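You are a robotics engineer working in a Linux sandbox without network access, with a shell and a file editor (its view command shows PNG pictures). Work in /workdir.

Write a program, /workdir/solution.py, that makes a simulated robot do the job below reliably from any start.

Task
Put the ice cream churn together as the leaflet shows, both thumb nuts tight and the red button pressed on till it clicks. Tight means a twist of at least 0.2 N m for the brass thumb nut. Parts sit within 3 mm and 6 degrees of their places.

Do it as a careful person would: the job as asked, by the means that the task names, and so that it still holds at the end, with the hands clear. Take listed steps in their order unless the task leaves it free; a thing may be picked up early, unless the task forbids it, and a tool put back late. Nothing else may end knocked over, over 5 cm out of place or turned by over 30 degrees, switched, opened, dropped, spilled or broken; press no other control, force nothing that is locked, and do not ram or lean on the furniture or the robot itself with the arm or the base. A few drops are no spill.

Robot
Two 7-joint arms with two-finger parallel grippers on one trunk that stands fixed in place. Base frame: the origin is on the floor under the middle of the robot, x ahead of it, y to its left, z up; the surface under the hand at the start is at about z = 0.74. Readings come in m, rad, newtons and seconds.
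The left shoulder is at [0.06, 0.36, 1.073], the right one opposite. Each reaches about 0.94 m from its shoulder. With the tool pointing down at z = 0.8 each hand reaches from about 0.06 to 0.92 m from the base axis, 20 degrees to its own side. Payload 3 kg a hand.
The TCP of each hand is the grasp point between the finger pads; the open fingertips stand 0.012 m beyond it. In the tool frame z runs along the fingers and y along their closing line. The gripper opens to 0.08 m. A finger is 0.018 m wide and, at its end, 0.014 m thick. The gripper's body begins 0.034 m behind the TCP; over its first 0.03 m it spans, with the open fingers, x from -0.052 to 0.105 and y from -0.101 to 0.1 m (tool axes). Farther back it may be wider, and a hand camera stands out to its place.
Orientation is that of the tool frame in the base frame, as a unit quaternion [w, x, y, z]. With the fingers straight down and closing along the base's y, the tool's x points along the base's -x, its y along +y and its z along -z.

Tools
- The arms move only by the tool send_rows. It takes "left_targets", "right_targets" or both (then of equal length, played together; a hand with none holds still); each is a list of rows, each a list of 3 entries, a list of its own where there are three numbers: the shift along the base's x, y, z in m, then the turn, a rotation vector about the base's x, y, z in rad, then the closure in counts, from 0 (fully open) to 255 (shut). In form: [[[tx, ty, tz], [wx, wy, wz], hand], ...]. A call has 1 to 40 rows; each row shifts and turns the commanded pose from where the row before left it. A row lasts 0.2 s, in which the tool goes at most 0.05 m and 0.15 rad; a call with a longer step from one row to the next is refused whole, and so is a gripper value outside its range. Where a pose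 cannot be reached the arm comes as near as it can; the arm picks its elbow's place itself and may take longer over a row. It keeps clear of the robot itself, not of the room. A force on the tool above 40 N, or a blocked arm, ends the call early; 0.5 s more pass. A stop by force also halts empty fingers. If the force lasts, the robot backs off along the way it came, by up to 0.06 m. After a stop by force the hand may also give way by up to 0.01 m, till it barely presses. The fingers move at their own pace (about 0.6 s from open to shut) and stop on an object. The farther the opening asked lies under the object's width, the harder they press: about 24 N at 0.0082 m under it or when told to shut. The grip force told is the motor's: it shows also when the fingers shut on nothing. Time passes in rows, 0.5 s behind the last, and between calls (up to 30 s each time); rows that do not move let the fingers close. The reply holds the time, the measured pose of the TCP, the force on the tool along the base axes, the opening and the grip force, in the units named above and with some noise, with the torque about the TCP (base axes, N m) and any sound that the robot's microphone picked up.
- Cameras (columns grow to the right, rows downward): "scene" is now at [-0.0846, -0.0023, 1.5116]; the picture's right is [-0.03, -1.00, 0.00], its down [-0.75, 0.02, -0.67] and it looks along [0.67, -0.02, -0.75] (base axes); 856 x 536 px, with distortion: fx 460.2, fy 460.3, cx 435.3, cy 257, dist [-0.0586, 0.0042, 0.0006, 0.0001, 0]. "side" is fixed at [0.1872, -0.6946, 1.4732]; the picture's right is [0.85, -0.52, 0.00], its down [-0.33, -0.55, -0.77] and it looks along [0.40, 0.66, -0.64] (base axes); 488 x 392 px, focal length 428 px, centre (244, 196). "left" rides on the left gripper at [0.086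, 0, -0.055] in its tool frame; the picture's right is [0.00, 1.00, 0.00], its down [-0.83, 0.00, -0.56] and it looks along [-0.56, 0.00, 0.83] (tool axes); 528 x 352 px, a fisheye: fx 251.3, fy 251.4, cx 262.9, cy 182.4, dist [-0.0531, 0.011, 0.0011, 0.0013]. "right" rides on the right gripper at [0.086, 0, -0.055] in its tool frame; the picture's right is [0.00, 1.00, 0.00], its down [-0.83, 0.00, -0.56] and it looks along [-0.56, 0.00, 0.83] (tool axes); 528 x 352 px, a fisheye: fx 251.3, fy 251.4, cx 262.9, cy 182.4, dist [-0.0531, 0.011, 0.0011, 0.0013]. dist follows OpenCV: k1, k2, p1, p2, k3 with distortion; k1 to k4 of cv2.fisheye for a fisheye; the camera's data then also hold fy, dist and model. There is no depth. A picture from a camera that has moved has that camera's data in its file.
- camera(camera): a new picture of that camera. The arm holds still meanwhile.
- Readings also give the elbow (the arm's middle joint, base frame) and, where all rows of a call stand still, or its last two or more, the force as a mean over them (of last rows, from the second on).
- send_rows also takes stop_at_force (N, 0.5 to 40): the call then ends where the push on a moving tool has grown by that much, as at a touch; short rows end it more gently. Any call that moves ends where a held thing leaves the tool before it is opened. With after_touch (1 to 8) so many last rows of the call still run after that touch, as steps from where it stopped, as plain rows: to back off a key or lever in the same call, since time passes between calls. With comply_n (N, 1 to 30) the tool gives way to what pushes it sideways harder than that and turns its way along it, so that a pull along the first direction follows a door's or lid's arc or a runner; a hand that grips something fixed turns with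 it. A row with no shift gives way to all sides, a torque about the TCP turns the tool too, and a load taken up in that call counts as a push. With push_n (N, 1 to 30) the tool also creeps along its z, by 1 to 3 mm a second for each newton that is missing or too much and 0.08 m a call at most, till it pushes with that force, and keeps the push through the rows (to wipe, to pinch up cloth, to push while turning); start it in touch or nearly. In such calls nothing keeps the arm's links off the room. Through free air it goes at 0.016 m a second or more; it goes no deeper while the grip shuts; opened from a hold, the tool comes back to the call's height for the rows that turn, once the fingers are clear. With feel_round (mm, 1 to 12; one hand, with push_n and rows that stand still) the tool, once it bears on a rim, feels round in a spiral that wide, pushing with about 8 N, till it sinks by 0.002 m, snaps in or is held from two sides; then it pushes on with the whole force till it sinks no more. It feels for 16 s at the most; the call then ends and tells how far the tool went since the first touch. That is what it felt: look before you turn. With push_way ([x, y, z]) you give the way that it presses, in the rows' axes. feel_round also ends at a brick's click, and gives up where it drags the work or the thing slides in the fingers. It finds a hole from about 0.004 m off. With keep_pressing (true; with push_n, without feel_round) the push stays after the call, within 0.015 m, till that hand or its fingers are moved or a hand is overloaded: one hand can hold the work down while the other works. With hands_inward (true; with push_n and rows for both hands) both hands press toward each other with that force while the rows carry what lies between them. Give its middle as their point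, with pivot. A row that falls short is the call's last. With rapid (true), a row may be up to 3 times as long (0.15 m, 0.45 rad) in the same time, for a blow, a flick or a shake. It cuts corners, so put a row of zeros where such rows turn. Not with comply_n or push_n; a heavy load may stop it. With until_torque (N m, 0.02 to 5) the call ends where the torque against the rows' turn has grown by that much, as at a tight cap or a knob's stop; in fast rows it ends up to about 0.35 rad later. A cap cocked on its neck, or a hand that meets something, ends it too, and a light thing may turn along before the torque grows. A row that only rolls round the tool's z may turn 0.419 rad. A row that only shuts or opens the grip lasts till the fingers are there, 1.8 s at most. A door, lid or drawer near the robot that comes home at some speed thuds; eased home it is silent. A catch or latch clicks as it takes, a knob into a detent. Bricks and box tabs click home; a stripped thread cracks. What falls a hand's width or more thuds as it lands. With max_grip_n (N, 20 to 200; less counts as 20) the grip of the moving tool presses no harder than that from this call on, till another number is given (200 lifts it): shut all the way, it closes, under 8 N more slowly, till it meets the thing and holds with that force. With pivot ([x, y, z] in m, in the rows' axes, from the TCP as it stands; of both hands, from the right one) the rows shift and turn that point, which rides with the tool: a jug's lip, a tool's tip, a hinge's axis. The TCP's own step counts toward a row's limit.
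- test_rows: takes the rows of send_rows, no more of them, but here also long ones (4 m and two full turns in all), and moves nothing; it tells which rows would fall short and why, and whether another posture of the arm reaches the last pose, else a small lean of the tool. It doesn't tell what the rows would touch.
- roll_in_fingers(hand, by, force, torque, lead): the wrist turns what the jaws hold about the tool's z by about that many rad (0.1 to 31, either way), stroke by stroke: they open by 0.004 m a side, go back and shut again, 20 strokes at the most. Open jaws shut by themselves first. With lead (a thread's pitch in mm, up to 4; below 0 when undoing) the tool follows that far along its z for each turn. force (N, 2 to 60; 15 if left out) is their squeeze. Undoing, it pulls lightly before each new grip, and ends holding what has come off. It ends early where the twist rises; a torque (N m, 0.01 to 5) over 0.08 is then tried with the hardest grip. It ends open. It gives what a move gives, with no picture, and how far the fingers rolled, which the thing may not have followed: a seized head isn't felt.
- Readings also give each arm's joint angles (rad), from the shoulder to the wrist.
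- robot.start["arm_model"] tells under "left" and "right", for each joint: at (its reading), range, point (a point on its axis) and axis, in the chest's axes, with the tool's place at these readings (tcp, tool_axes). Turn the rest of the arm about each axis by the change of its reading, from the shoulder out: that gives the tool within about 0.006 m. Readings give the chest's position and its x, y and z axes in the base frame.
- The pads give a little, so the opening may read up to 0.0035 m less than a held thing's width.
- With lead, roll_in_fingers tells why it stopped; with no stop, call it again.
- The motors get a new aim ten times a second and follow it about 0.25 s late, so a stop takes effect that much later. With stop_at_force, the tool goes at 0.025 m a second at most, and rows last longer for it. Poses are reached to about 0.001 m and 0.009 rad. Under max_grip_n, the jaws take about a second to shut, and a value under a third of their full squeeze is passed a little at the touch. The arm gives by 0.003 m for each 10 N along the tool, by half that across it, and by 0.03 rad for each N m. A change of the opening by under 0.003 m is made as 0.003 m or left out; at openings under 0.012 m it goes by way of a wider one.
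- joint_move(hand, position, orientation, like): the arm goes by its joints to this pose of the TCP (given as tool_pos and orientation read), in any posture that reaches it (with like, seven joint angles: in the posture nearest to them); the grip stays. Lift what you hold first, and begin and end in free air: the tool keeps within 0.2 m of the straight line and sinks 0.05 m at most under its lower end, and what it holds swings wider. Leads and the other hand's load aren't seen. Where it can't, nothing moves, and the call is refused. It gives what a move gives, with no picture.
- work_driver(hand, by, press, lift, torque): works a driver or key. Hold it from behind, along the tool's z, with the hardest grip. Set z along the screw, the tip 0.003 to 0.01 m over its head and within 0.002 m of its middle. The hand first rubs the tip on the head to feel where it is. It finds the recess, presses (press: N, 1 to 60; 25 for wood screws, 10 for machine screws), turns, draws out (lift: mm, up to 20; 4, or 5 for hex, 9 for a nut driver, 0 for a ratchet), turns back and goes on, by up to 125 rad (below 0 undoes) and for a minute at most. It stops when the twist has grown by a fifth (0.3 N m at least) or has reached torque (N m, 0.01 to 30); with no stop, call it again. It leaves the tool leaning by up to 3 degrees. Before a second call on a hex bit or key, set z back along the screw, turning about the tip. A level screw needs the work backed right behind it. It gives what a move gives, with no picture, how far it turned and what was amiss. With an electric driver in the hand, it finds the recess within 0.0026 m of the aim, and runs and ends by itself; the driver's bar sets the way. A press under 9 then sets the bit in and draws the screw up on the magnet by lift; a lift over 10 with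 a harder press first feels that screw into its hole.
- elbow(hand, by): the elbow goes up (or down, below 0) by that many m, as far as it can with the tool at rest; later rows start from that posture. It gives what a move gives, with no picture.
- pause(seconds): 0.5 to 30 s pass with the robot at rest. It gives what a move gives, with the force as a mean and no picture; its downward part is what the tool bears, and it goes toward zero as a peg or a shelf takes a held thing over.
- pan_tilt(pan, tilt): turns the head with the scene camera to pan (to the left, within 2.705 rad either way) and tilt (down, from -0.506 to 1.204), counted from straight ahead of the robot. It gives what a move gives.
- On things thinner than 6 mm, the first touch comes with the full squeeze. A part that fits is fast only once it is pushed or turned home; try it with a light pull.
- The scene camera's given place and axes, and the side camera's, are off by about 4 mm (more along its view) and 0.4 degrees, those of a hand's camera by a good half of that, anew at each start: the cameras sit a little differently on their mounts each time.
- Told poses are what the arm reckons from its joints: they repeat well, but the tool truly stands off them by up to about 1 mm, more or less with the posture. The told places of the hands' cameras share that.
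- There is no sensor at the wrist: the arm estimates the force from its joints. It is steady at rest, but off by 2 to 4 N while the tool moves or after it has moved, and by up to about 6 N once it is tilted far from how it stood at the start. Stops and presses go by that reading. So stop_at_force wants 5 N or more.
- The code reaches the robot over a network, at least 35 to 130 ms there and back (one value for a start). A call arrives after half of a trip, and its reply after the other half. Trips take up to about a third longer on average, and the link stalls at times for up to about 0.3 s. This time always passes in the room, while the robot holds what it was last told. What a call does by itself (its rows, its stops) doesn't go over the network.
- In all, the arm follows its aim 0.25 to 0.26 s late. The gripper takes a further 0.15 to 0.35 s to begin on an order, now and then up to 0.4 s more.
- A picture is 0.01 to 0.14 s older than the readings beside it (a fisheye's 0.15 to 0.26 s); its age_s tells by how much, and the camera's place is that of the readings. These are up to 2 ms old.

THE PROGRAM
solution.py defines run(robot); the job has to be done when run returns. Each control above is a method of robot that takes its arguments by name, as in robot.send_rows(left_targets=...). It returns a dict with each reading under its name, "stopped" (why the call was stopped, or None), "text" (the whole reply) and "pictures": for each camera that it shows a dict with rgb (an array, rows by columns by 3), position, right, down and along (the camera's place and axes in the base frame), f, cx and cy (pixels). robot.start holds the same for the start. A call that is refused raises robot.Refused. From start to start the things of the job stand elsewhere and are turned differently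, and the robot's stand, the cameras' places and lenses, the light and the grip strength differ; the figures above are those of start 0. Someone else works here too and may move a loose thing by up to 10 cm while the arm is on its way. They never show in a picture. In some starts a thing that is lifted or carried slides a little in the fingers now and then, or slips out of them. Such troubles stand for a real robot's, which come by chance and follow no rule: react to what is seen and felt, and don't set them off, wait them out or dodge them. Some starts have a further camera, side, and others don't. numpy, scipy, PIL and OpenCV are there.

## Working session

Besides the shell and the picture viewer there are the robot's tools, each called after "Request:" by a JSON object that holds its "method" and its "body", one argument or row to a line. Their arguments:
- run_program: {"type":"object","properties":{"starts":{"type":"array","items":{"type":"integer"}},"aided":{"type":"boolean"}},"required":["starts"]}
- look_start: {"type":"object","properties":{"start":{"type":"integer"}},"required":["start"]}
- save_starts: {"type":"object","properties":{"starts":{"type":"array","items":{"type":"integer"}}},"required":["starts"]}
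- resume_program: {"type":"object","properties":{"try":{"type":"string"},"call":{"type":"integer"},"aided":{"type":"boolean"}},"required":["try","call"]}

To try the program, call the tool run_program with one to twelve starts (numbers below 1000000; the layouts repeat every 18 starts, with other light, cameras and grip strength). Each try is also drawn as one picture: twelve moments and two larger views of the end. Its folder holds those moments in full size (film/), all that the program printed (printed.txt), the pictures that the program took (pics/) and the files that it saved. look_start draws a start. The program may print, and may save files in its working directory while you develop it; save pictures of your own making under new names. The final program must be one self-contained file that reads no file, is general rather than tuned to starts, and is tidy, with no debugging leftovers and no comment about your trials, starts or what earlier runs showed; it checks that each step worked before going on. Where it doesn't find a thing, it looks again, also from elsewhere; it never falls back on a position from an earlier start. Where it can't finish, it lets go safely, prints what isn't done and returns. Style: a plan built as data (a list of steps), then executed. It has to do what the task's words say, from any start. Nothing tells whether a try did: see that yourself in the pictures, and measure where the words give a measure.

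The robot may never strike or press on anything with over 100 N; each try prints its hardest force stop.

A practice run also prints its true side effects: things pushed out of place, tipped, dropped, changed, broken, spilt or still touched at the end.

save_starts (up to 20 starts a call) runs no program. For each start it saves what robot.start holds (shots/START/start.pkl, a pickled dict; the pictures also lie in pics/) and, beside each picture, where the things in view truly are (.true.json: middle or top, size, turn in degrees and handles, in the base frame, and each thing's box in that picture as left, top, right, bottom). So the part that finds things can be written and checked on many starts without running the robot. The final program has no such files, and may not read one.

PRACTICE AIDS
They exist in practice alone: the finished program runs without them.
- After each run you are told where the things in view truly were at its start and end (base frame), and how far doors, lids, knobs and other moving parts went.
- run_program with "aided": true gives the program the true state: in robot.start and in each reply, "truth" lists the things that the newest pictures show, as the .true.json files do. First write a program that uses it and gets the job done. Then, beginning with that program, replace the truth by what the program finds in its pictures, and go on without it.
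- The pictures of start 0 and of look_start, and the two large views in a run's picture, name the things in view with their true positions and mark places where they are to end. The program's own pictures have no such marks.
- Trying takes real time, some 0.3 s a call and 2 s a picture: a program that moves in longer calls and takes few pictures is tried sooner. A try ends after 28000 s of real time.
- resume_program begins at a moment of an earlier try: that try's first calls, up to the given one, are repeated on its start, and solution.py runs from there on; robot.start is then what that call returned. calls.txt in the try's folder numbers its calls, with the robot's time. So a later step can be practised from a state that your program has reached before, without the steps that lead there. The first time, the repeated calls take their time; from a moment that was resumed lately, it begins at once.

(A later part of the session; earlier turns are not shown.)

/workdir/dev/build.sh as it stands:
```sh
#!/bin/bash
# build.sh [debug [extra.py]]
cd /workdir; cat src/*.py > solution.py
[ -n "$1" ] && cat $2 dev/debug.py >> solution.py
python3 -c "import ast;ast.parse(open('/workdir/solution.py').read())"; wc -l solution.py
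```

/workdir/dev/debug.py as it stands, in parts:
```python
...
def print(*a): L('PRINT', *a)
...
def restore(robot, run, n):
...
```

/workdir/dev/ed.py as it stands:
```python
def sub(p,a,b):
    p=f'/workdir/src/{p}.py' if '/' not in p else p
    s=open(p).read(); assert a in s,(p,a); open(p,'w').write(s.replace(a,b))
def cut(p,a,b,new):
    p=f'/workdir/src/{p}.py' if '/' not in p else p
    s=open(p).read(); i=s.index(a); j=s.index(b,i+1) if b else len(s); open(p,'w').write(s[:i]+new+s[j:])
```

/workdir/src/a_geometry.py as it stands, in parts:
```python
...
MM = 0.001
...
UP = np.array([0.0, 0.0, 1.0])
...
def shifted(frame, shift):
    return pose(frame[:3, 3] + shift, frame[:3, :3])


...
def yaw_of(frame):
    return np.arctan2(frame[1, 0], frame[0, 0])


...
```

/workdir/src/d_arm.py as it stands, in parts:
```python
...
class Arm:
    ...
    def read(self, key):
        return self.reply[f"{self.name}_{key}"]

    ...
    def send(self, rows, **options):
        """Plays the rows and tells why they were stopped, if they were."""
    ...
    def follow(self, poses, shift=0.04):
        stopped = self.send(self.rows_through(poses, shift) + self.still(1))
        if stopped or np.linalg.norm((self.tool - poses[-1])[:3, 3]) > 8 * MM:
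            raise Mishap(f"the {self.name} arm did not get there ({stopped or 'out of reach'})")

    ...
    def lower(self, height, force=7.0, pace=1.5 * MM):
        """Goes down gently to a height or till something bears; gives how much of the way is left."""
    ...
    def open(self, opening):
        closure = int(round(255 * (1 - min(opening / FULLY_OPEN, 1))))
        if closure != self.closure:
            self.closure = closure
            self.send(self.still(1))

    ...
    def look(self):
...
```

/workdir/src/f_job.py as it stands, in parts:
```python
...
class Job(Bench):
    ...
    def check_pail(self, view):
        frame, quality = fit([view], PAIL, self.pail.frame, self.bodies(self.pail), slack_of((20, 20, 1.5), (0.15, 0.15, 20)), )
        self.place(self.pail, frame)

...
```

Request:
{"method": "run_program", "body": {
  "starts": [1,2,3,4,5,6,7,8,10,11,14,15],
  "aided": true
}}

```text
start 1: the program ran to its end; ended at 217 s after 125 calls; force stops 0; side effects: churn nut is still touched; picture: runs/009_start1/film.png
truly, at the start (base frame, m): wooden churn pail middle [0.545, 0.104, 0.815], turned -73.0 degrees; churn can middle [0.546, 0.323, 0.784], turned -118.0 degrees; churn paddle middle [0.667, 0.309, 0.821], turned 4.0 degrees; blue can lid middle [0.573, 0.503, 0.754], turned 24.0 degrees; red churn bridge middle [0.695, -0.324, 0.753], turned -87.0 degrees; churn crank middle [0.702, 0.057, 0.762], turned -70.0 degrees; brass thumb nut middle [0.572, -0.164, 0.748], turned -10.0 degrees; brass thumb nut middle [0.773, -0.074, 0.748], turned -137.0 degrees; red crank button middle [0.862, -0.163, 0.748], turned 38.0 degrees; churn leaflet middle [0.935, 0.2, 0.873], turned -92.0 degrees
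truly, at the end (base frame, m): wooden churn pail middle [0.544, 0.104, 0.815], turned -73.0 degrees; churn can middle [0.544, 0.104, 0.796], turned -115.0 degrees; churn paddle middle [0.544, 0.104, 0.837], turned 17.0 degrees; blue can lid middle [0.543, 0.104, 0.847], turned 23.0 degrees; red churn bridge middle [0.545, 0.105, 0.879], turned -73.0 degrees; churn crank middle [0.702, 0.057, 0.762], turned -70.0 degrees; brass thumb nut middle [0.516, 0.193, 0.901], turned 3.0 degrees; brass thumb nut middle [0.773, -0.074, 0.748], turned -137.0 degrees; red crank button middle [0.862, -0.163, 0.748], turned 38.0 degrees; churn leaflet middle [0.935, 0.2, 0.873], turned -92.0 degrees

start 2: the program ran to its end; ended at 92 s after 55 calls; force stops 0; side effects: churn paddle is still touched; picture: runs/009_start2/film.png
truly, at the start (base frame, m): wooden churn pail middle [0.566, 0.086, 0.815], turned -94.0 degrees; churn can middle [0.464, 0.297, 0.784], turned -48.0 degrees; churn paddle middle [0.667, 0.284, 0.821], turned -123.0 degrees; blue can lid middle [0.497, 0.525, 0.754], turned -145.0 degrees; red churn bridge middle [0.653, -0.288, 0.753], turned -18.0 degrees; churn crank middle [0.466, -0.355, 0.762], turned 54.0 degrees; brass thumb nut middle [0.674, -0.132, 0.748], turned -59.0 degrees; brass thumb nut middle [0.39, 0.148, 0.748], turned -142.0 degrees; red crank button middle [0.458, -0.126, 0.748], turned 89.0 degrees; churn leaflet middle [0.854, 0.147, 0.873], turned -93.0 degrees
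truly, at the end (base frame, m): wooden churn pail middle [0.567, 0.085, 0.815], turned -94.0 degrees; churn can middle [0.567, 0.085, 0.796], turned -48.0 degrees; churn paddle middle [0.567, 0.085, 0.92], turned -94.0 degrees; blue can lid middle [0.497, 0.525, 0.754], turned -145.0 degrees; red churn bridge middle [0.653, -0.288, 0.753], turned -18.0 degrees; churn crank middle [0.466, -0.355, 0.762], turned 54.0 degrees; brass thumb nut middle [0.674, -0.132, 0.748], turned -59.0 degrees; brass thumb nut middle [0.39, 0.148, 0.748], turned -142.0 degrees; red crank button middle [0.458, -0.126, 0.748], turned 89.0 degrees; churn leaflet middle [0.854, 0.147, 0.873], turned -93.0 degrees

start 3: the program ran to its end; ended at 251 s after 130 calls; force stops 0; side effects: none; picture: runs/009_start3/film.png
truly, at the start (base frame, m): wooden churn pail middle [0.69, 0.1, 0.815], turned -90.0 degrees; churn can middle [0.546, 0.522, 0.784], turned -152.0 degrees; churn paddle middle [0.692, 0.455, 0.821], turned 54.0 degrees; blue can lid middle [0.52, 0.175, 0.754], turned 105.0 degrees; red churn bridge middle [0.735, -0.109, 0.753], turned 23.0 degrees; churn crank middle [0.612, 0.302, 0.762], turned 86.0 degrees; brass thumb nut middle [0.817, 0.124, 0.748], turned 9.0 degrees; brass thumb nut middle [0.497, -0.217, 0.748], turned 109.0 degrees; red crank button middle [0.535, -0.123, 0.748], turned 52.0 degrees
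truly, at the end (base frame, m): wooden churn pail middle [0.69, 0.1, 0.815], turned -90.0 degrees; churn can middle [0.691, 0.1, 0.796], turned -145.0 degrees; churn paddle middle [0.69, 0.101, 0.837], turned 90.0 degrees; blue can lid middle [0.691, 0.1, 0.847], turned 106.0 degrees; red churn bridge middle [0.689, 0.101, 0.879], turned 90.0 degrees; churn crank middle [0.612, 0.302, 0.762], turned 86.0 degrees; brass thumb nut middle [0.817, 0.124, 0.748], turned 9.0 degrees; brass thumb nut middle [0.497, -0.217, 0.748], turned 109.0 degrees; red crank button middle [0.535, -0.123, 0.748], turned 52.0 degrees; churn leaflet middle [1.012, 0.164, 0.873], turned -97.0 degrees

start 4: the program ran to its end; ended at 253 s after 141 calls; force stops 0; side effects: churn nut is still touched; picture: runs/009_start4/film.png
truly, at the start (base frame, m): wooden churn pail middle [0.767, 0.235, 0.815], turned -100.0 degrees; churn can middle [0.562, 0.249, 0.784], turned -30.0 degrees; churn paddle middle [0.517, 0.041, 0.821], turned 175.0 degrees; blue can lid middle [0.559, 0.409, 0.754], turned -143.0 degrees; red churn bridge middle [0.781, -0.339, 0.753], turned 66.0 degrees; churn crank middle [0.778, -0.059, 0.762], turned -18.0 degrees; brass thumb nut middle [0.652, -0.1, 0.748], turned -85.0 degrees; brass thumb nut middle [0.588, -0.168, 0.748], turned -116.0 degrees; red crank button middle [0.648, -0.162, 0.748], turned 4.0 degrees
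truly, at the end (base frame, m): wooden churn pail middle [0.767, 0.235, 0.815], turned -100.0 degrees; churn can middle [0.768, 0.234, 0.796], turned -20.0 degrees; churn paddle middle [0.768, 0.235, 0.837], turned 170.0 degrees; blue can lid middle [0.768, 0.235, 0.847], turned -139.0 degrees; red churn bridge middle [0.768, 0.235, 0.879], turned 80.0 degrees; churn crank middle [0.778, -0.059, 0.762], turned -18.0 degrees; brass thumb nut middle [0.784, 0.328, 0.903], turned -67.0 degrees; brass thumb nut middle [0.588, -0.168, 0.748], turned -116.0 degrees; red crank button middle [0.648, -0.162, 0.748], turned 4.0 degrees; rock salt carton middle [1.07, 0.51, 0.83], turned -99.0 degrees; churn leaflet middle [1.019, 0.042, 0.873], turned -92.0 degrees

start 5: the program ran to its end; ended at 28 s after 5 calls; force stops 0; side effects: none; picture: runs/009_start5/film.png
truly, at the start (base frame, m): wooden churn pail middle [0.73, -0.133, 0.815], turned 166.0 degrees; churn can middle [0.75, 0.32, 0.784], turned 53.0 degrees; churn paddle middle [0.712, 0.13, 0.821], turned 65.0 degrees; blue can lid middle [0.539, 0.245, 0.754], turned 172.0 degrees; red churn bridge middle [0.742, -0.4, 0.753], turned -115.0 degrees; churn crank middle [0.549, -0.127, 0.762], turned -103.0 degrees; brass thumb nut middle [0.57, 0.117, 0.748], turned -98.0 degrees; brass thumb nut middle [0.523, -0.255, 0.748], turned 45.0 degrees; red crank button middle [0.565, -0.003, 0.748], turned -84.0 degrees
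truly, at the end (base frame, m): wooden churn pail middle [0.73, -0.133, 0.815], turned 166.0 degrees; churn can middle [0.75, 0.32, 0.784], turned 53.0 degrees; churn paddle middle [0.712, 0.13, 0.821], turned 65.0 degrees; blue can lid middle [0.539, 0.245, 0.754], turned 172.0 degrees; red churn bridge middle [0.742, -0.4, 0.753], turned -115.0 degrees; churn crank middle [0.549, -0.127, 0.762], turned -103.0 degrees; brass thumb nut middle [0.57, 0.117, 0.748], turned -98.0 degrees; brass thumb nut middle [0.523, -0.255, 0.748], turned 45.0 degrees; red crank button middle [0.565, -0.003, 0.748], turned -84.0 degrees

start 6: the program ran to its end; ended at 203 s after 128 calls; force stops 0; side effects: none; picture: runs/009_start6/film.png
truly, at the start (base frame, m): wooden churn pail middle [0.665, 0.132, 0.815], turned 90.0 degrees; churn can middle [0.673, 0.334, 0.784], turned -14.0 degrees; churn paddle middle [0.82, 0.281, 0.821], turned -1.0 degrees; blue can lid middle [0.687, 0.537, 0.754], turned -128.0 degrees; red churn bridge middle [0.77, -0.06, 0.753], turned -1.0 degrees; churn crank middle [0.564, -0.172, 0.762], turned -86.0 degrees; brass thumb nut middle [0.76, -0.144, 0.748], turned -108.0 degrees; brass thumb nut middle [0.53, 0.032, 0.748], turned -137.0 degrees; red crank button middle [0.589, -0.281, 0.748], turned 169.0 degrees
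truly, at the end (base frame, m): wooden churn pail middle [0.665, 0.132, 0.815], turned 90.0 degrees; churn can middle [0.665, 0.132, 0.796], turned -14.0 degrees; churn paddle middle [0.665, 0.132, 0.837], turned 0.0 degrees; blue can lid middle [0.665, 0.132, 0.847], turned -120.0 degrees; red churn bridge middle [0.665, 0.132, 0.879], turned -90.0 degrees; churn crank middle [0.564, -0.172, 0.762], turned -86.0 degrees; brass thumb nut middle [0.76, -0.144, 0.748], turned -108.0 degrees; brass thumb nut middle [0.53, 0.032, 0.748], turned -137.0 degrees; red crank button middle [0.589, -0.281, 0.748], turned 169.0 degrees; churn leaflet middle [1.013, 0.178, 0.873], turned -93.0 degrees

start 7: the program ran to its end; ended at 63 s after 17 calls; force stops 0; side effects: none; picture: runs/009_start7/film.png
truly, at the start (base frame, m): wooden churn pail middle [0.589, 0.035, 0.815], turned -173.0 degrees; churn can middle [0.752, 0.419, 0.784], turned -54.0 degrees; churn paddle middle [0.791, 0.184, 0.821], turned -69.0 degrees; blue can lid middle [0.504, 0.416, 0.754], turned -26.0 degrees; red churn bridge middle [0.84, -0.191, 0.753], turned -5.0 degrees; churn crank middle [0.745, -0.009, 0.762], turned 89.0 degrees; brass thumb nut middle [0.575, 0.219, 0.748], turned -133.0 degrees; brass thumb nut middle [0.736, 0.098, 0.748], turned 174.0 degrees; red crank button middle [0.558, -0.186, 0.748], turned 46.0 degrees
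truly, at the end (base frame, m): wooden churn pail middle [0.589, 0.035, 0.815], turned -173.0 degrees; churn can middle [0.752, 0.419, 0.784], turned -54.0 degrees; churn paddle middle [0.791, 0.184, 0.821], turned -69.0 degrees; blue can lid middle [0.504, 0.416, 0.754], turned -26.0 degrees; red churn bridge middle [0.84, -0.191, 0.753], turned -5.0 degrees; churn crank middle [0.745, -0.009, 0.762], turned 89.0 degrees; brass thumb nut middle [0.575, 0.219, 0.748], turned -133.0 degrees; brass thumb nut middle [0.736, 0.098, 0.748], turned 174.0 degrees; red crank button middle [0.558, -0.186, 0.748], turned 46.0 degrees; churn leaflet middle [0.956, 0.093, 0.873], turned -91.0 degrees

start 8: the program ran to its end; ended at 192 s after 112 calls; force stops 0; side effects: none; picture: runs/009_start8/film.png
truly, at the start (base frame, m): wooden churn pail middle [0.71, 0.098, 0.815], turned 88.0 degrees; churn can middle [0.489, 0.428, 0.784], turned 107.0 degrees; churn paddle middle [0.737, 0.272, 0.821], turned 98.0 degrees; blue can lid middle [0.731, 0.469, 0.754], turned -39.0 degrees; red churn bridge middle [0.715, -0.213, 0.753], turned 50.0 degrees; churn crank middle [0.573, -0.165, 0.762], turned 105.0 degrees; brass thumb nut middle [0.507, -0.312, 0.748], turned -74.0 degrees; brass thumb nut middle [0.454, 0.083, 0.748], turned -140.0 degrees; red crank button middle [0.541, -0.016, 0.748], turned 131.0 degrees; churn leaflet middle [0.944, 0.088, 0.873], turned -88.0 degrees
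truly, at the end (base frame, m): wooden churn pail middle [0.71, 0.098, 0.815], turned 88.0 degrees; churn can middle [0.711, 0.098, 0.796], turned 102.0 degrees; churn paddle middle [0.711, 0.098, 0.837], turned 88.0 degrees; blue can lid middle [0.711, 0.098, 0.847], turned -40.0 degrees; red churn bridge middle [0.711, 0.099, 0.879], turned 88.0 degrees; churn crank middle [0.573, -0.165, 0.762], turned 105.0 degrees; brass thumb nut middle [0.507, -0.312, 0.748], turned -74.0 degrees; brass thumb nut middle [0.454, 0.083, 0.748], turned -140.0 degrees; red crank button middle [0.541, -0.016, 0.748], turned 131.0 degrees; churn leaflet middle [0.944, 0.088, 0.873], turned -88.0 degrees

start 10: the program ran to its end; ended at 187 s after 107 calls; force stops 0; side effects: none; picture: runs/009_start10/film.png
truly, at the start (base frame, m): wooden churn pail middle [0.661, 0.165, 0.815], turned -101.0 degrees; churn can middle [0.48, 0.099, 0.784], turned -117.0 degrees; churn paddle middle [0.739, 0.405, 0.821], turned 134.0 degrees; blue can lid middle [0.562, 0.446, 0.754], turned 78.0 degrees; red churn bridge middle [0.713, -0.129, 0.753], turned -83.0 degrees; churn crank middle [0.542, 0.334, 0.762], turned -172.0 degrees; brass thumb nut middle [0.792, -0.11, 0.748], turned -159.0 degrees; brass thumb nut middle [0.588, -0.026, 0.748], turned 131.0 degrees; red crank button middle [0.564, -0.151, 0.748], turned 49.0 degrees
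truly, at the end (base frame, m): wooden churn pail middle [0.661, 0.165, 0.815], turned -101.0 degrees; churn can middle [0.662, 0.165, 0.796], turned -108.0 degrees; churn paddle middle [0.662, 0.165, 0.837], turned 170.0 degrees; blue can lid middle [0.662, 0.166, 0.847], turned 78.0 degrees; red churn bridge middle [0.675, -0.075, 0.753], turned -83.0 degrees; churn crank middle [0.542, 0.334, 0.762], turned -172.0 degrees; brass thumb nut middle [0.792, -0.11, 0.748], turned -159.0 degrees; brass thumb nut middle [0.588, -0.026, 0.748], turned 131.0 degrees; red crank button middle [0.564, -0.151, 0.748], turned 49.0 degrees

start 11: the program ran to its end; ended at 83 s after 52 calls; force stops 0; side effects: churn paddle is still touched; picture: runs/009_start11/film.png
truly, at the start (base frame, m): wooden churn pail middle [0.526, 0.059, 0.815], turned -88.0 degrees; churn can middle [0.425, 0.28, 0.784], turned -164.0 degrees; churn paddle middle [0.622, 0.305, 0.821], turned 8.0 degrees; blue can lid middle [0.536, 0.5, 0.754], turned -121.0 degrees; red churn bridge middle [0.632, -0.253, 0.753], turned 14.0 degrees; churn crank middle [0.408, -0.151, 0.762], turned -8.0 degrees; brass thumb nut middle [0.652, 0.005, 0.748], turned -57.0 degrees; brass thumb nut middle [0.56, -0.117, 0.748], turned -178.0 degrees; red crank button middle [0.353, -0.05, 0.748], turned -39.0 degrees
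truly, at the end (base frame, m): wooden churn pail middle [0.526, 0.059, 0.815], turned -88.0 degrees; churn can middle [0.526, 0.059, 0.796], turned -163.0 degrees; churn paddle middle [0.526, 0.06, 0.921], turned 2.0 degrees; blue can lid middle [0.536, 0.5, 0.754], turned -121.0 degrees; red churn bridge middle [0.632, -0.253, 0.753], turned 14.0 degrees; churn crank middle [0.408, -0.151, 0.762], turned -8.0 degrees; brass thumb nut middle [0.652, 0.005, 0.748], turned -57.0 degrees; brass thumb nut middle [0.56, -0.117, 0.748], turned -178.0 degrees; red crank button middle [0.353, -0.05, 0.748], turned -39.0 degrees; churn leaflet middle [0.852, 0.096, 0.873], turned -85.0 degrees

start 14: the program ran to its end; ended at 187 s after 105 calls; force stops 0; side effects: none; picture: runs/009_start14/film.png
truly, at the start (base frame, m): wooden churn pail middle [0.677, 0.108, 0.815], turned 6.0 degrees; churn can middle [0.733, 0.485, 0.784], turned -178.0 degrees; churn paddle middle [0.489, 0.172, 0.821], turned 124.0 degrees; blue can lid middle [0.648, 0.325, 0.754], turned -15.0 degrees; red churn bridge middle [0.835, -0.183, 0.753], turned 6.0 degrees; churn crank middle [0.524, -0.234, 0.762], turned -111.0 degrees; brass thumb nut middle [0.763, -0.036, 0.748], turned 125.0 degrees; brass thumb nut middle [0.679, -0.09, 0.748], turned -175.0 degrees; red crank button middle [0.65, -0.024, 0.748], turned -164.0 degrees; churn leaflet middle [0.94, 0.152, 0.873], turned -98.0 degrees
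truly, at the end (base frame, m): wooden churn pail middle [0.677, 0.108, 0.815], turned 6.0 degrees; churn can middle [0.678, 0.107, 0.796], turned 178.0 degrees; churn paddle middle [0.678, 0.108, 0.837], turned 96.0 degrees; blue can lid middle [0.678, 0.107, 0.847], turned -14.0 degrees; red churn bridge middle [0.777, -0.158, 0.753], turned 4.0 degrees; churn crank middle [0.524, -0.234, 0.762], turned -111.0 degrees; brass thumb nut middle [0.763, -0.036, 0.748], turned 125.0 degrees; brass thumb nut middle [0.679, -0.09, 0.748], turned -175.0 degrees; red crank button middle [0.65, -0.024, 0.748], turned -164.0 degrees

start 15: the program ran to its end; ended at 117 s after 64 calls; force stops 0; side effects: churn paddle is still touched; picture: runs/009_start15/film.png
truly, at the start (base frame, m): wooden churn pail middle [0.675, 0.081, 0.815], turned -145.0 degrees; churn can middle [0.468, 0.14, 0.784], turned -2.0 degrees; churn paddle middle [0.747, 0.293, 0.821], turned -176.0 degrees; blue can lid middle [0.565, 0.398, 0.754], turned 8.0 degrees; red churn bridge middle [0.714, -0.258, 0.753], turned 79.0 degrees; churn crank middle [0.548, -0.243, 0.762], turned -140.0 degrees; brass thumb nut middle [0.445, -0.022, 0.748], turned -100.0 degrees; brass thumb nut middle [0.57, -0.115, 0.748], turned 157.0 degrees; red crank button middle [0.581, -0.342, 0.748], turned -176.0 degrees
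truly, at the end (base frame, m): wooden churn pail middle [0.675, 0.081, 0.815], turned -145.0 degrees; churn can middle [0.675, 0.08, 0.796], turned -1.0 degrees; churn paddle middle [0.675, 0.082, 0.921], turned -145.0 degrees; blue can lid middle [0.565, 0.398, 0.754], turned 8.0 degrees; red churn bridge middle [0.714, -0.258, 0.753], turned 79.0 degrees; churn crank middle [0.548, -0.243, 0.762], turned -140.0 degrees; brass thumb nut middle [0.445, -0.022, 0.748], turned -100.0 degrees; brass thumb nut middle [0.57, -0.115, 0.748], turned 157.0 degrees; red crank button middle [0.581, -0.342, 0.748], turned -176.0 degrees; churn leaflet middle [0.944, 0.099, 0.873], turned -85.0 degrees
```

```bash
cd /workdir; for d in $(ls -d runs/* | tail -12); do echo "== $d $(grep -c '^#' $d/log.txt)"; grep "PRINT\|Error\|in set_in\|in drop_in\|in screw_on\|in recover\|END" $d/log.txt | cut -c1-90 | sed 's/PRINT //; s/SEATED //; s/\(0\.[0-9][0-9]\)[0-9]*/\1/' | tr -s ' ' | paste -sd';'; done
```

```text
== runs/009_start1 125
can [ 1.07 0.39 11.61] 0.8632326820603907;paddle [-1.04 0.27 17.42] 0.6867816091954023;lid [-0.34 0.73 93.6 ] 0.8716577540106952;bridge [ 0.52 -0.19 126.24] 0.948051948051948; File "solution.py", line 1059, in screw_on;END cpu 30.26
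== runs/009_start10 107
can [ 1.39 -0.44 11.87] 0.8278260869565217;paddle [ 0.14 -1.38 18.32] 0.6777777777777778;lid [ 0.08 -0.52 93.56] 0.8994413407821229;bridge: the left arm did not get there (out of reach);bridge: the left arm did not get there (out of reach);bridge: the left arm did not get there (out of reach);bridge: the left arm did not get there (out of reach);END cpu 18.808787805
== runs/009_start11 52
can [ 1.27 0.26 12. ] 0.7660311958405546; File "solution.py", line 1052, in set_in;END cpu 13.941664916
== runs/009_start14 105
can [-0.32 -0.19 11.67] 0.8006993006993007;paddle [ 0.21 -0.58 17.4 ] 0.6516516516516516;lid [ 0.34 -1.12 93.45] 0.8813559322033898;bridge: the bridge slipped out of the fingers;bridge: the right arm did not get there (out of reach);bridge: the right arm did not get there (out of reach);bridge: the right arm did not get there (out of reach);END cpu 21.65147048
== runs/009_start15 64
can: the can is not where it was;can: the can is not where it was;can [-0.5 0.21 11.78] 0.8188034188034188; File "solution.py", line 1052, in set_in;END cpu 16.467642174
== runs/009_start2 55
can [ 1.41 0.47 11.81] 0.729636048526863;paddle: the paddle is not where it was; File "solution.py", line 1052, in set_in;END cpu 14.705600795
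== runs/009_start3 130
can [-0.05 -0.39 11.59] 0.8550458715596331;paddle: the paddle slipped out of the fingers;paddle [ 2.65 0.22 16.92] 0.6107954545454546;lid [-0.32 -0.82 93.71] 0.8722222222222222;bridge [ 0.89 -0. 126.59] 0.9096774193548387;nut: no hand can bring the nut to the pail;nut: no hand can bring the nut to the pail;nut: no hand can bring the nut to the pail;nut: no hand can bring the nut to the pail;END cpu 42.322994408
== runs/009_start4 141
can [ 0.23 0.54 11.84] 0.835820895522388;paddle [-0.33 0.25 18.78] 0.6547945205479452;lid [-0.22 -0.87 93.47] 0.8131868131868132;bridge [ 0.39 0.08 126.62] 0.9188311688311688; File "solution.py", line 1059, in screw_on;END cpu 22.690238623
== runs/009_start5 5
END cpu 14.232795004
== runs/009_start6 128
can [ 0.88 -0.19 11.92] 0.7688266199649737;paddle [-2.65 0.49 17.81] 0.6287425149700598;lid [-0.82 -1. 93.48] 0.9217877094972067;bridge [ -0.52 0.15 126.41] 0.9218241042345277;nut: the right arm did not get there (out of reach);nut: the right arm did not get there (out of reach);nut: the right arm did not get there (out of reach);nut: the right arm did not get there (out of reach);END cpu 18.231864653
== runs/009_start7 17
can: the right arm did not get there (out of reach);can: the right arm did not get there (out of reach);can: the right arm did not get there (out of reach);can: the right arm did not get there (out of reach);END cpu 30.42
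== runs/009_start8 112
can [ 1.24 -0.49 11.88] 0.7835951134380453;paddle: the paddle is not where it was;paddle [-1.3 -0.27 16.22] 0.6971428571428572;lid [ 0.07 -0.63 93.63] 0.9277777777777778;bridge [ 0.11 -0.02 126.53] 0.9016393442622951;nut: the right arm did not get there (out of reach); File "solution.py", line 1092, in recover;END cpu 21.431638151
```

```bash
cd /workdir && tail -12 runs/009_start5/log.txt | cut -c1-250 | grep -v "^ *[~^]" | tail -5; grep "^#5" runs/009_start5/log.txt; for s in 10 14 6 7 8; do echo == $s; grep -m1 -B3 "did not get" runs/009_start$s/log.txt | grep "^#" | sed 's/F\[.*g=[0-9.]*//'| cut -c1-330; done; grep "{left" runs/009_start10/log.txt | grep "travel\|park" | sed 's/F\[.*g=[0-9.]*//' | cut -c1-150
```

```text
  File "solution.py", line 657, in follow
    raise Mishap(f"the {self.name} arm did not get there ({stopped or 'out of reach'})")
<run_path>.Mishap: the left arm did not get there (out of reach)

END cpu 14.232795004
#5  find>travel {left: 24} t=28.1 (732.8,52.5,432.3) F[-0.1,1.8,-1.3] Tz0.05 o=80.0 g=0.2 q7=0.4,0.9,-0.0,0.5,0.0,1.8,-0.9 left hand out of reach, approached as far as the arm can: row 20 (row 20: the arm is stretched; short by 0.006 m and 0.017 rad)
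== 10
#99  do>first_reachable>park {right: 30} t=176.3 (361.3,-691.7,432.2)  q7=-0.2,-0.4,-0.5,2.2,-0.2,1.3,-0.4 
#100 test_rows do>first_reachable>can_follow {left: 6} every row is in reach
#101  do>take>travel {left: 33} t=182.3 (669.4,-61.9,428.4)  q7=0.5,0.9,0.2,0.5,-0.2,1.8,0.8 left hand out of reach, approached as far as the arm can: row 24 (row 24: the arm is stretched; short by 0.016 m and 0.0 rad)
== 14
#100 test_rows do>first_reachable>can_follow {right: 6} every row is in reach
#101  do>take>travel {right: 30} t=184.0 (770.4,-157.4,431.9)  q7=0.3,0.9,-0.1,0.5,0.1,1.8,-1.4 right hand out of reach, approached as far as the arm can: row 21 (row 21: the arm is stretched; short by 0.013 m and 0.035 rad)
== 6
#125  do>first_reachable>park {right: 30} t=199.7 (663.3,130.7,320.7)  q7=0.8,1.0,-0.3,0.5,0.3,1.6,0.6 right hand out of reach, approached as far as the arm can: row 3 (row 3: the arm is stretched; short by 0.019 m and 0.0 rad)
== 7
#9  bring_in_reach>first_reachable>park {left: 25} t=47.1 (360.4,690.0,433.3)  q7=-0.1,-0.4,-0.6,2.2,-0.2,1.3,-0.3 
#10 test_rows bring_in_reach>first_reachable>can_follow {right: 7} every row is in reach
#11  set_down>take>travel {right: 30} t=52.9 (859.8,-49.7,432.0)  q7=0.4,1.0,-0.0,0.4,-0.0,1.2,0.1 right hand out of reach, approached as far as the arm can: row 23 (row 23: the arm is stretched; short by 0.014 m and 0.017 rad)
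== 8
#111  do>first_reachable>park {right: 30} t=191.2 (709.1,97.6,250.2)  q7=0.6,1.1,0.1,0.5,-0.1,1.5,0.7 right hand out of reach, approached as far as the arm can: row 2 (row 2: the arm is stretched; short by 0.041 m and 0.0 rad)
#2  find>survey>park {left: 15} t=4.9 (359.8,690.3,433.0)  q7=-0.3,-0.4,-0.5,2.2,-0.2,1.3,-0.4 
#5  inspect_pail>travel {left: 23} t=24.9 (642.8,174.9,239.9)  q7=0.2,0.3,0.1,1.9,-0.0,0.9,-0.4 
#8  do>take>travel {left: 14} t=30.6 (444.3,102.5,132.0)  q7=0.3,0.1,0.3,2.5,-0.1,0.5,-1.2 
#17  do>line_up>travel {left: 20} t=42.5 (620.4,171.9,128.6)  q7=0.2,0.4,0.1,2.1,-0.1,0.7,-1.4 
#32  do>take>travel {left: 11} t=60.7 (751.5,398.0,183.3)  q7=0.0,0.6,-0.1,1.6,0.1,1.0,-0.9 
#41  do>line_up>travel {left: 24} t=73.8 (661.8,166.7,256.7)  q7=0.4,0.3,-0.1,1.8,0.0,1.0,0.1 
#60  do>take>travel {left: 15} t=107.3 (569.0,435.9,62.3)  q7=0.0,0.4,-0.1,2.3,0.1,0.4,-1.2 
#69  do>line_up>travel {left: 25} t=121.1 (661.5,166.6,214.5)  q7=0.4,0.4,-0.1,1.9,0.1,0.9,-0.7 
#82  bring_in_reach>first_reachable>park {left: 24} t=146.4 (360.4,689.8,429.1)  q7=-0.2,-0.4,-0.6,2.2,-0.2,1.3,-0.3 
#101  do>take>travel {left: 33} t=182.3 (669.4,-61.9,428.4)  q7=0.5,0.9,0.2,0.5,-0.2,1.8,0.8 left hand out of reach, approached as far as the arm can:
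#103  do>take>travel {left: 20} t=183.8 (669.2,-63.3,427.7)  q7=0.6,0.9,0.2,0.4,-0.2,1.8,0.8 left hand out of reach, approached as far as the arm can:
#105  do>take>travel {left: 20} t=185.5 (668.6,-65.0,426.2)  q7=0.6,0.9,0.2,0.4,-0.1,1.8,0.8 left hand out of reach, approached as far as the arm can:
#107  do>take>travel {left: 20} t=187.0 (668.2,-66.3,425.9)  q7=0.6,0.9,0.1,0.4,-0.1,1.8,0.8 left hand out of reach, approached as far as the arm can:
```

```bash
cd /workdir && cat > dev/x_nut.py <<'E'

def run(robot):
    job = restore(robot, '009_start1', 125)
    arm = [a for a in job.arms if a.thing][0]
    top = arm.aim; t0 = arm.tool
    print('start', t0[:3,3]*1e3, arm.hold[:3,3]*1e3, np.degrees(yaw_of(t0)))
    for d in [(0,0)]+[(r*np.cos(a),r*np.sin(a)) for r in (1,2) for a in np.arange(6)*np.pi/3]:
        g = shifted(top, np.r_[d,0]*MM)
        arm.follow([shifted(arm.aim,(top-arm.aim)[2,3]*UP), g])
        arm.lower(t0[2,3]-12*MM, pace=MM)
        print('peck', np.array(d), (arm.tool-t0)[:3,3]*1e3, arm.read('force'))
        arm.look()
    arm.follow([shifted(arm.aim,(top-arm.aim)[2,3]*UP), top])
    arm.look()
E
dev/build.sh debug dev/x_nut.py; tail -2 runs/009_start1/calls.txt; head -2 runs/009_start1/calls.txt
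```

```text
1217 solution.py
124 215.3 s send_rows
125 216.7 s send_rows
1 1.1 s pan_tilt
2 5.7 s send_rows
```

Request:
{"method": "resume_program", "body": {
  "try": "009_start1",
  "call": 125,
  "aided": true
}}

```text
start 1: the program ran to its end; ended at 279 s after 47 calls; force stops 0; side effects: churn nut is still touched; picture: runs/010_start1/film.png
truly, at the start (base frame, m): wooden churn pail middle [0.545, 0.104, 0.815], turned -73.0 degrees; churn can middle [0.546, 0.323, 0.784], turned -118.0 degrees; churn paddle middle [0.667, 0.309, 0.821], turned 4.0 degrees; blue can lid middle [0.573, 0.503, 0.754], turned 24.0 degrees; red churn bridge middle [0.695, -0.324, 0.753], turned -87.0 degrees; churn crank middle [0.702, 0.057, 0.762], turned -70.0 degrees; brass thumb nut middle [0.572, -0.164, 0.748], turned -10.0 degrees; brass thumb nut middle [0.773, -0.074, 0.748], turned -137.0 degrees; red crank button middle [0.862, -0.163, 0.748], turned 38.0 degrees; churn leaflet middle [0.935, 0.2, 0.873], turned -92.0 degrees
truly, at the end (base frame, m): wooden churn pail middle [0.544, 0.104, 0.815], turned -72.0 degrees; churn can middle [0.543, 0.104, 0.796], turned -114.0 degrees; churn paddle middle [0.544, 0.104, 0.837], turned 18.0 degrees; blue can lid middle [0.543, 0.104, 0.847], turned 24.0 degrees; red churn bridge middle [0.544, 0.105, 0.879], turned -72.0 degrees; churn crank middle [0.702, 0.057, 0.762], turned -70.0 degrees; brass thumb nut middle [0.516, 0.194, 0.902], turned 4.0 degrees; brass thumb nut middle [0.773, -0.074, 0.748], turned -137.0 degrees; red crank button middle [0.862, -0.163, 0.748], turned 38.0 degrees; churn leaflet middle [0.935, 0.2, 0.873], turned -92.0 degrees
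```

```bash
cd /workdir; d=$(ls -d runs/* | tail -1); echo $d; grep "PRINT\|Error\|TRUE pail" $d/log.txt | cut -c7- | tr -s ' '
```

```text
runs/010_start1
start [515.7 193.6 908.3] [-0.8 -0.93 16.97] -71.03453610535126
TRUE pail (544,104) z 0..150 yaw -73.0 tilt 0
peck [0 0] [ -0.3 0.2 -12. ] [-0.2, -0.6, 1.1]
peck [1. 0.] [ 1. 0.6 -11.3] [-1.3, 0.3, -0.4]
peck [0.5 0.87] [ 0.2 1. -11.8] [-1.3, 0.8, 0.1]
peck [-0.5 0.87] [ -0.2 0.8 -11.1] [0.4, -0.2, 1.0]
peck [-1. 0.] [ -0.8 0.3 -11.5] [0.5, -1.5, 0.9]
peck [-0.5 -0.87] [ -1.1 -0.2 -12.1] [0.0, 1.1, 0.8]
peck [ 0.5 -0.87] [ 0.6 -0.3 -3. ] [-0.5, 0.9, 0.2]
peck [2. 0.] [ 2.2 0.1 -3. ] [-0.3, -0.2, 0.5]
peck [1. 1.73] [ 1. 2.4 -2.9] [-0.2, -0.4, 0.8]
peck [-1. 1.73] [-1.4 2.2 -2.9] [-0.5, -0.1, 0.8]
TRUE pail (544,104) z 0..150 yaw -72.0 tilt 0
peck [-2. 0.] [ -1.5 0.2 -11.8] [0.2, 0.5, 0.6]
peck [-1. -1.73] [-0.9 -1.6 -2.9] [1.5, 0.3, 0.0]
peck [ 1. -1.73] [ 1. -1.2 -2.9] [1.5, 0.1, 1.7]
```

```bash
cd /workdir && cat > dev/x_nut.py <<'E'

def run(robot):
    job = restore(robot, '009_start1', 125)
    arm = [a for a in job.arms if a.thing][0]
    top = arm.aim; t0 = arm.tool
    arm.follow([shifted(top, np.r_[-.3,.5,0]*MM)])
    arm.lower(t0[2,3]-24*MM, pace=MM)
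    arm.look()
    for k in range(3):
        arm.send([[[0,0,0],[0,0,-.25],255]]*4, push_n=4, until_torque=.3); arm.look()
    for _ in range(12):
        arm.reply = robot.roll_in_fingers(hand=arm.name, by=6.3, force=15, torque=0.3, lead=1.0)
        arm.look()
        if arm.reply["stopped"]: break
    print({k:v for k,v in arm.reply.items() if k not in ('truth',) and not k.startswith('right')})
    job.check_pail(arm.look())
E
dev/build.sh debug dev/x_nut.py
```

```text
1219 solution.py
```

Request:
{"method": "resume_program", "body": {
  "try": "009_start1",
  "call": 125,
  "aided": true
}}

```text
start 1: the program ran to its end; ended at 400 s after 23 calls; force stops 0; side effects: none; picture: runs/011_start1/film.png
truly, at the start (base frame, m): wooden churn pail middle [0.545, 0.104, 0.815], turned -73.0 degrees; churn can middle [0.546, 0.323, 0.784], turned -118.0 degrees; churn paddle middle [0.667, 0.309, 0.821], turned 4.0 degrees; blue can lid middle [0.573, 0.503, 0.754], turned 24.0 degrees; red churn bridge middle [0.695, -0.324, 0.753], turned -87.0 degrees; churn crank middle [0.702, 0.057, 0.762], turned -70.0 degrees; brass thumb nut middle [0.572, -0.164, 0.748], turned -10.0 degrees; brass thumb nut middle [0.773, -0.074, 0.748], turned -137.0 degrees; red crank button middle [0.862, -0.163, 0.748], turned 38.0 degrees; churn leaflet middle [0.935, 0.2, 0.873], turned -92.0 degrees
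truly, at the end (base frame, m): wooden churn pail middle [0.499, 0.104, 0.815], turned -105.0 degrees; churn can middle [0.498, 0.104, 0.796], turned -146.0 degrees; churn paddle middle [0.499, 0.104, 0.837], turned -14.0 degrees; blue can lid middle [0.498, 0.104, 0.847], turned -8.0 degrees; red churn bridge middle [0.499, 0.103, 0.879], turned -104.0 degrees; churn crank middle [0.702, 0.057, 0.762], turned -70.0 degrees; brass thumb nut middle [0.522, 0.195, 0.882], turned -54.0 degrees; brass thumb nut middle [0.773, -0.074, 0.748], turned -137.0 degrees; red crank button middle [0.862, -0.163, 0.748], turned 38.0 degrees; churn leaflet middle [0.935, 0.2, 0.873], turned -92.0 degrees
```

```bash
cd /workdir; d=$(ls -d runs/* | tail -1); echo $d; grep -v camera $d/log.txt | cut -c1-900 | tr -s ' '
```

```text
runs/011_start1
#126 {right: 2} t=217.6 (515.4,194.6,168.0) F[1.2,-1.4,-2.8] Tz0.01 o=25.8 g=20.5 q7=0.7,0.7,0.2,1.5,-0.2,1.0,-0.9 
 TRUE pail (544,104) z 0..150 yaw -73.0 tilt 0
 TRUE can (544,104) z 12..100 yaw -115.0 tilt 0
 TRUE paddle (544,104) z 16..179 yaw 17.0 tilt 0
 TRUE lid (543,104) z 93..121 yaw 23.0 tilt 0
 TRUE bridge (545,105) z 126..152 yaw -73.0 tilt 0
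 TRUE crank (702,57) z 0..44 yaw -70.0 tilt 0
 TRUE nut (516,194) z 153..169 yaw 3.0 tilt 1
 TRUE nut (773,-74) z 0..16 yaw -137.0 tilt 0
 TRUE button (862,-163) z 0..16 yaw 38.0 tilt 0
#127 lower {right: 24,stop_at_force: 7.0} t=221.0 (515.3,194.5,155.5) F[-0.1,-0.4,0.9] Tz-0.04 o=25.8 g=20.4 q7=0.7,0.7,0.2,1.5,-0.2,1.0,-0.9 stopped in row 14 (right hand): touch
 TRUE nut (516,194) z 140..156 yaw 4.0 tilt 0
#128 lower {right: 12,stop_at_force: 7.0} t=222.7 (515.3,194.5,155.5) F[0.3,0.0,0.9] Tz-0.04 o=25.8 g=20.1 q7=0.7,0.7,0.2,1.5,-0.2,1.0,-0.9 stopped in row 6 (right hand): touch
#130 {right: 4,push_n: 4,until_torque: 0.3} t=224.1 (515.1,194.6,155.2) F[0.8,-1.0,2.9] Tz-0.04 o=25.8 g=20.2 q7=0.8,0.7,0.1,1.4,-0.1,1.0,0.0 
 TRUE can (543,104) z 12..100 yaw -115.0 tilt 0
 TRUE nut (516,194) z 140..156 yaw -54.0 tilt 0
#132 {right: 4,push_n: 4,until_torque: 0.3} t=225.5 (515.1,194.7,155.0) F[-0.8,-0.8,3.8] Tz-0.21 o=25.8 g=20.2 q7=1.0,0.7,-0.1,1.5,0.1,1.0,0.9 
 TRUE nut (516,194) z 140..156 yaw -112.0 tilt 0
#134 {right: 4,push_n: 4,until_torque: 0.3} t=226.9 (515.5,195.0,154.8) F[-0.9,-1.2,4.5] Tz-0.11 o=25.8 g=19.5 q7=1.1,0.7,-0.3,1.5,0.2,1.0,1.9 
 TRUE nut (516,194) z 139..155 yaw -169.0 tilt 0
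#136 roll_in_fingers {hand: right,by: 6.3,force: 15,torque: 0.3,lead: 1.0} t=254.4 (514.7,194.2,152.9) F[-0.1,-0.3,-0.1] Tz-0.22 o=40.8 g=0.1 q7=1.0,0.7,-0.2,1.5,0.2,0.9,1.9 fingers rolled: 6.283 | strokes: 3
 TRUE pail (544,105) z 0..150 yaw -73.0 tilt 0
 TRUE can (543,104) z 12..100 yaw -114.0 tilt 0
 TRUE lid (543,104) z 93..121 yaw 24.0 tilt 0
 TRUE bridge (544,105) z 126..152 yaw -73.0 tilt 0
 TRUE nut (515,194) z 138..154 yaw -169.0 tilt 0
#138 roll_in_fingers {hand: right,by: 6.3,force: 15,torque: 0.3,lead: 1.0} t=282.1 (515.9,194.4,150.8) F[-0.8,-0.5,0.2] Tz-0.11 o=40.8 g=0.0 q7=1.0,0.7,-0.1,1.5,0.1,0.9,1.9 fingers rolled: 6.283 | strokes: 3
 TRUE lid (544,104) z 93..121 yaw 23.0 tilt 0
 TRUE nut (517,194) z 137..153 yaw -169.0 tilt 0
#140 roll_in_fingers {hand: right,by: 6.3,force: 15,torque: 0.3,lead: 1.0} t=309.6 (516.0,195.4,149.4) F[-0.4,-0.7,0.1] Tz0.07 o=40.8 g=0.0 q7=1.0,0.7,-0.1,1.5,0.1,0.9,1.9 fingers rolled: 6.283 | strokes: 3
 TRUE nut (517,195) z 136..152 yaw -170.0 tilt 0
#142 roll_in_fingers {hand: right,by: 6.3,force: 15,torque: 0.3,lead: 1.0} t=337.4 (516.6,195.6,148.1) F[0.2,0.2,1.8] Tz0.02 o=40.8 g=0.1 q7=1.0,0.7,-0.1,1.5,0.1,0.9,1.9 fingers rolled: 6.283 | strokes: 3
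 TRUE pail (544,105) z 0..150 yaw -74.0 tilt 0
 TRUE can (544,104) z 12..100 yaw -116.0 tilt 0
 TRUE paddle (544,104) z 16..179 yaw 16.0 tilt 0
 TRUE bridge (545,105) z 126..152 yaw -74.0 tilt 0
 TRUE nut (518,195) z 135..151 yaw -170.0 tilt 0
#144 roll_in_fingers {hand: right,by: 6.3,force: 15,torque: 0.3,lead: 1.0} t=364.6 (516.8,195.2,146.4) F[-0.5,-0.6,1.7] Tz-0.18 o=40.8 g=0.1 q7=1.0,0.7,-0.1,1.5,0.1,0.9,2.0 fingers rolled: 6.283 | strokes: 3
 TRUE bridge (545,106) z 126..152 yaw -74.0 tilt 0
 TRUE nut (518,195) z 134..150 yaw -170.0 tilt 0
#146 roll_in_fingers {hand: right,by: 6.3,force: 15,torque: 0.3,lead: 1.0} t=400.1 (519.0,193.1,146.7) F[0.0,1.4,0.6] Tz-0.32 o=40.4 g=0.0 q7=0.7,0.7,0.2,1.5,-0.2,0.9,0.3 fingers rolled: 4.102 | strokes: 4 | stopped: the twist at the wrist rose to the torque asked for
 TRUE pail (499,104) z 0..150 yaw -105.0 tilt 0
 TRUE can (498,104) z 12..100 yaw -146.0 tilt 0
 TRUE paddle (499,104) z 16..179 yaw -14.0 tilt 0
 TRUE lid (498,104) z 93..121 yaw -8.0 tilt 0
 TRUE bridge (499,103) z 126..152 yaw -104.0 tilt 0
 TRUE nut (522,195) z 134..150 yaw -54.0 tilt 0
PRINT {'stopped': 'the twist at the wrist rose to the torque asked for', 'text': 'clock: 400.1\nleft_tool_pos: [0.3624, 0.6878, 1.1712]\nleft_orientation: [0.0, -0.149, 0.989, 0.001]\nleft_force: [2.5, 0.6, -0.2]\nleft_mean force: [2.41, 0.69, -0.17]\nleft_torque: [-0.11, 0.36, 0.12]\nleft_opening: 0.08\nleft_grip_force: 0.1\nleft_joint angles: [0.133, -0.545, -0.78, 2.176, -0.382, 1.384, -0.194]\nleft_elbow: [-0.0452, 0.433, 1.374]\nright_tool_pos: [0.519, 0.1931, 0.8867]\nright_orientation: [0.01, -0.351, 0.936, 0.006]\nright_force: [0.0, 1.4, 0.6]\nright_mean force: [0.02, 1.3, 0.59]\nright_torque: [0.01, 0.09, -0.32]\nright_opening: 0.0404\nright_grip_force: 0.0\nright_joint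 angles: [0.705, 0.731, 0.218, 1.496, -0.183, 0.913, 0.262]\nright_elbow: [0.2549, -0.1709, 1.2548]\nchest position: [0.0, -0.0001, 1.0729]\nchest axes: [[1.0, 0.0, 0.0], [0.0, 1.0, 0.0], [0.0, 0.0, 1.0]]\nhead pa
 fit check_pail pail q=0.14 (544.5,105.5,-2.3) yaw 106.2 tilt 0.1 d=[ 0.5 1.05 -1.05] r=[-0. 0.01 -0.79]
END cpu 0.603604891
```

```bash
cd /workdir
tail -8 runs/011_start1/calls.txt; cat > dev/x_nut.py <<'E'

def run(robot):
    job = restore(robot, '011_start1', 144)
    arm = job.arms[1]; arm.thing=None; arm.aim=arm.tool; arm.closure=125
    raw = robot.r
    def tq(tag):
        T=np.array([np.r_[r['right_torque'],r['right_force']] for r in (raw.pause(seconds=.5) for _ in range(10))])
        print(tag,T.mean(0),T.std(0)[2].round(2), np.degrees(yaw_of(arm.tool)).round(1), np.degrees(yaw_of(arm.aim)).round(1))
    arm.send([[[0,0,0],[0,0,.4],125]]*12); tq('open')
    arm.open(0); tq('shut')
    arm.send([[[0,0,-.04*MM],[0,0,-.25],255]]*8); tq('2rad')
    for k in range(16):
        arm.send([[[0,0,0],[0,0,-.04],255]]*3); tq('k%d'%k)
    arm.open(.04); tq('open')
    arm.send([[[0,0,0],[0,0,-.04],arm.closure]]*3); tq('free')
    print(raw.pause(seconds=2)['text'])
E
dev/build.sh debug dev/x_nut.py
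```

```text
141 309.7 s camera
142 337.4 s roll_in_fingers
143 337.4 s camera
144 364.6 s roll_in_fingers
145 364.6 s camera
146 400.1 s roll_in_fingers
147 400.1 s camera
148 400.2 s camera
1219 solution.py
```

Request:
{"method": "resume_program", "body": {
  "try": "011_start1",
  "call": 144,
  "aided": true
}}

```text
start 1: the program ran to its end; ended at 613 s after 232 calls; force stops 0; side effects: none; picture: runs/012_start1/film.png
truly, at the start (base frame, m): wooden churn pail middle [0.545, 0.104, 0.815], turned -73.0 degrees; churn can middle [0.546, 0.323, 0.784], turned -118.0 degrees; churn paddle middle [0.667, 0.309, 0.821], turned 4.0 degrees; blue can lid middle [0.573, 0.503, 0.754], turned 24.0 degrees; red churn bridge middle [0.695, -0.324, 0.753], turned -87.0 degrees; churn crank middle [0.702, 0.057, 0.762], turned -70.0 degrees; brass thumb nut middle [0.572, -0.164, 0.748], turned -10.0 degrees; brass thumb nut middle [0.773, -0.074, 0.748], turned -137.0 degrees; red crank button middle [0.862, -0.163, 0.748], turned 38.0 degrees; churn leaflet middle [0.935, 0.2, 0.873], turned -92.0 degrees
truly, at the end (base frame, m): wooden churn pail middle [0.543, 0.104, 0.815], turned -74.0 degrees; churn can middle [0.543, 0.104, 0.796], turned -116.0 degrees; blue can lid middle [0.543, 0.103, 0.847], turned 22.0 degrees; red churn bridge middle [0.543, 0.103, 0.879], turned -74.0 degrees; churn crank middle [0.702, 0.057, 0.762], turned -70.0 degrees; brass thumb nut middle [0.518, 0.194, 0.882], turned -23.0 degrees; brass thumb nut middle [0.773, -0.074, 0.748], turned -137.0 degrees; red crank button middle [0.862, -0.163, 0.748], turned 38.0 degrees; churn leaflet middle [0.935, 0.2, 0.873], turned -92.0 degrees
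```

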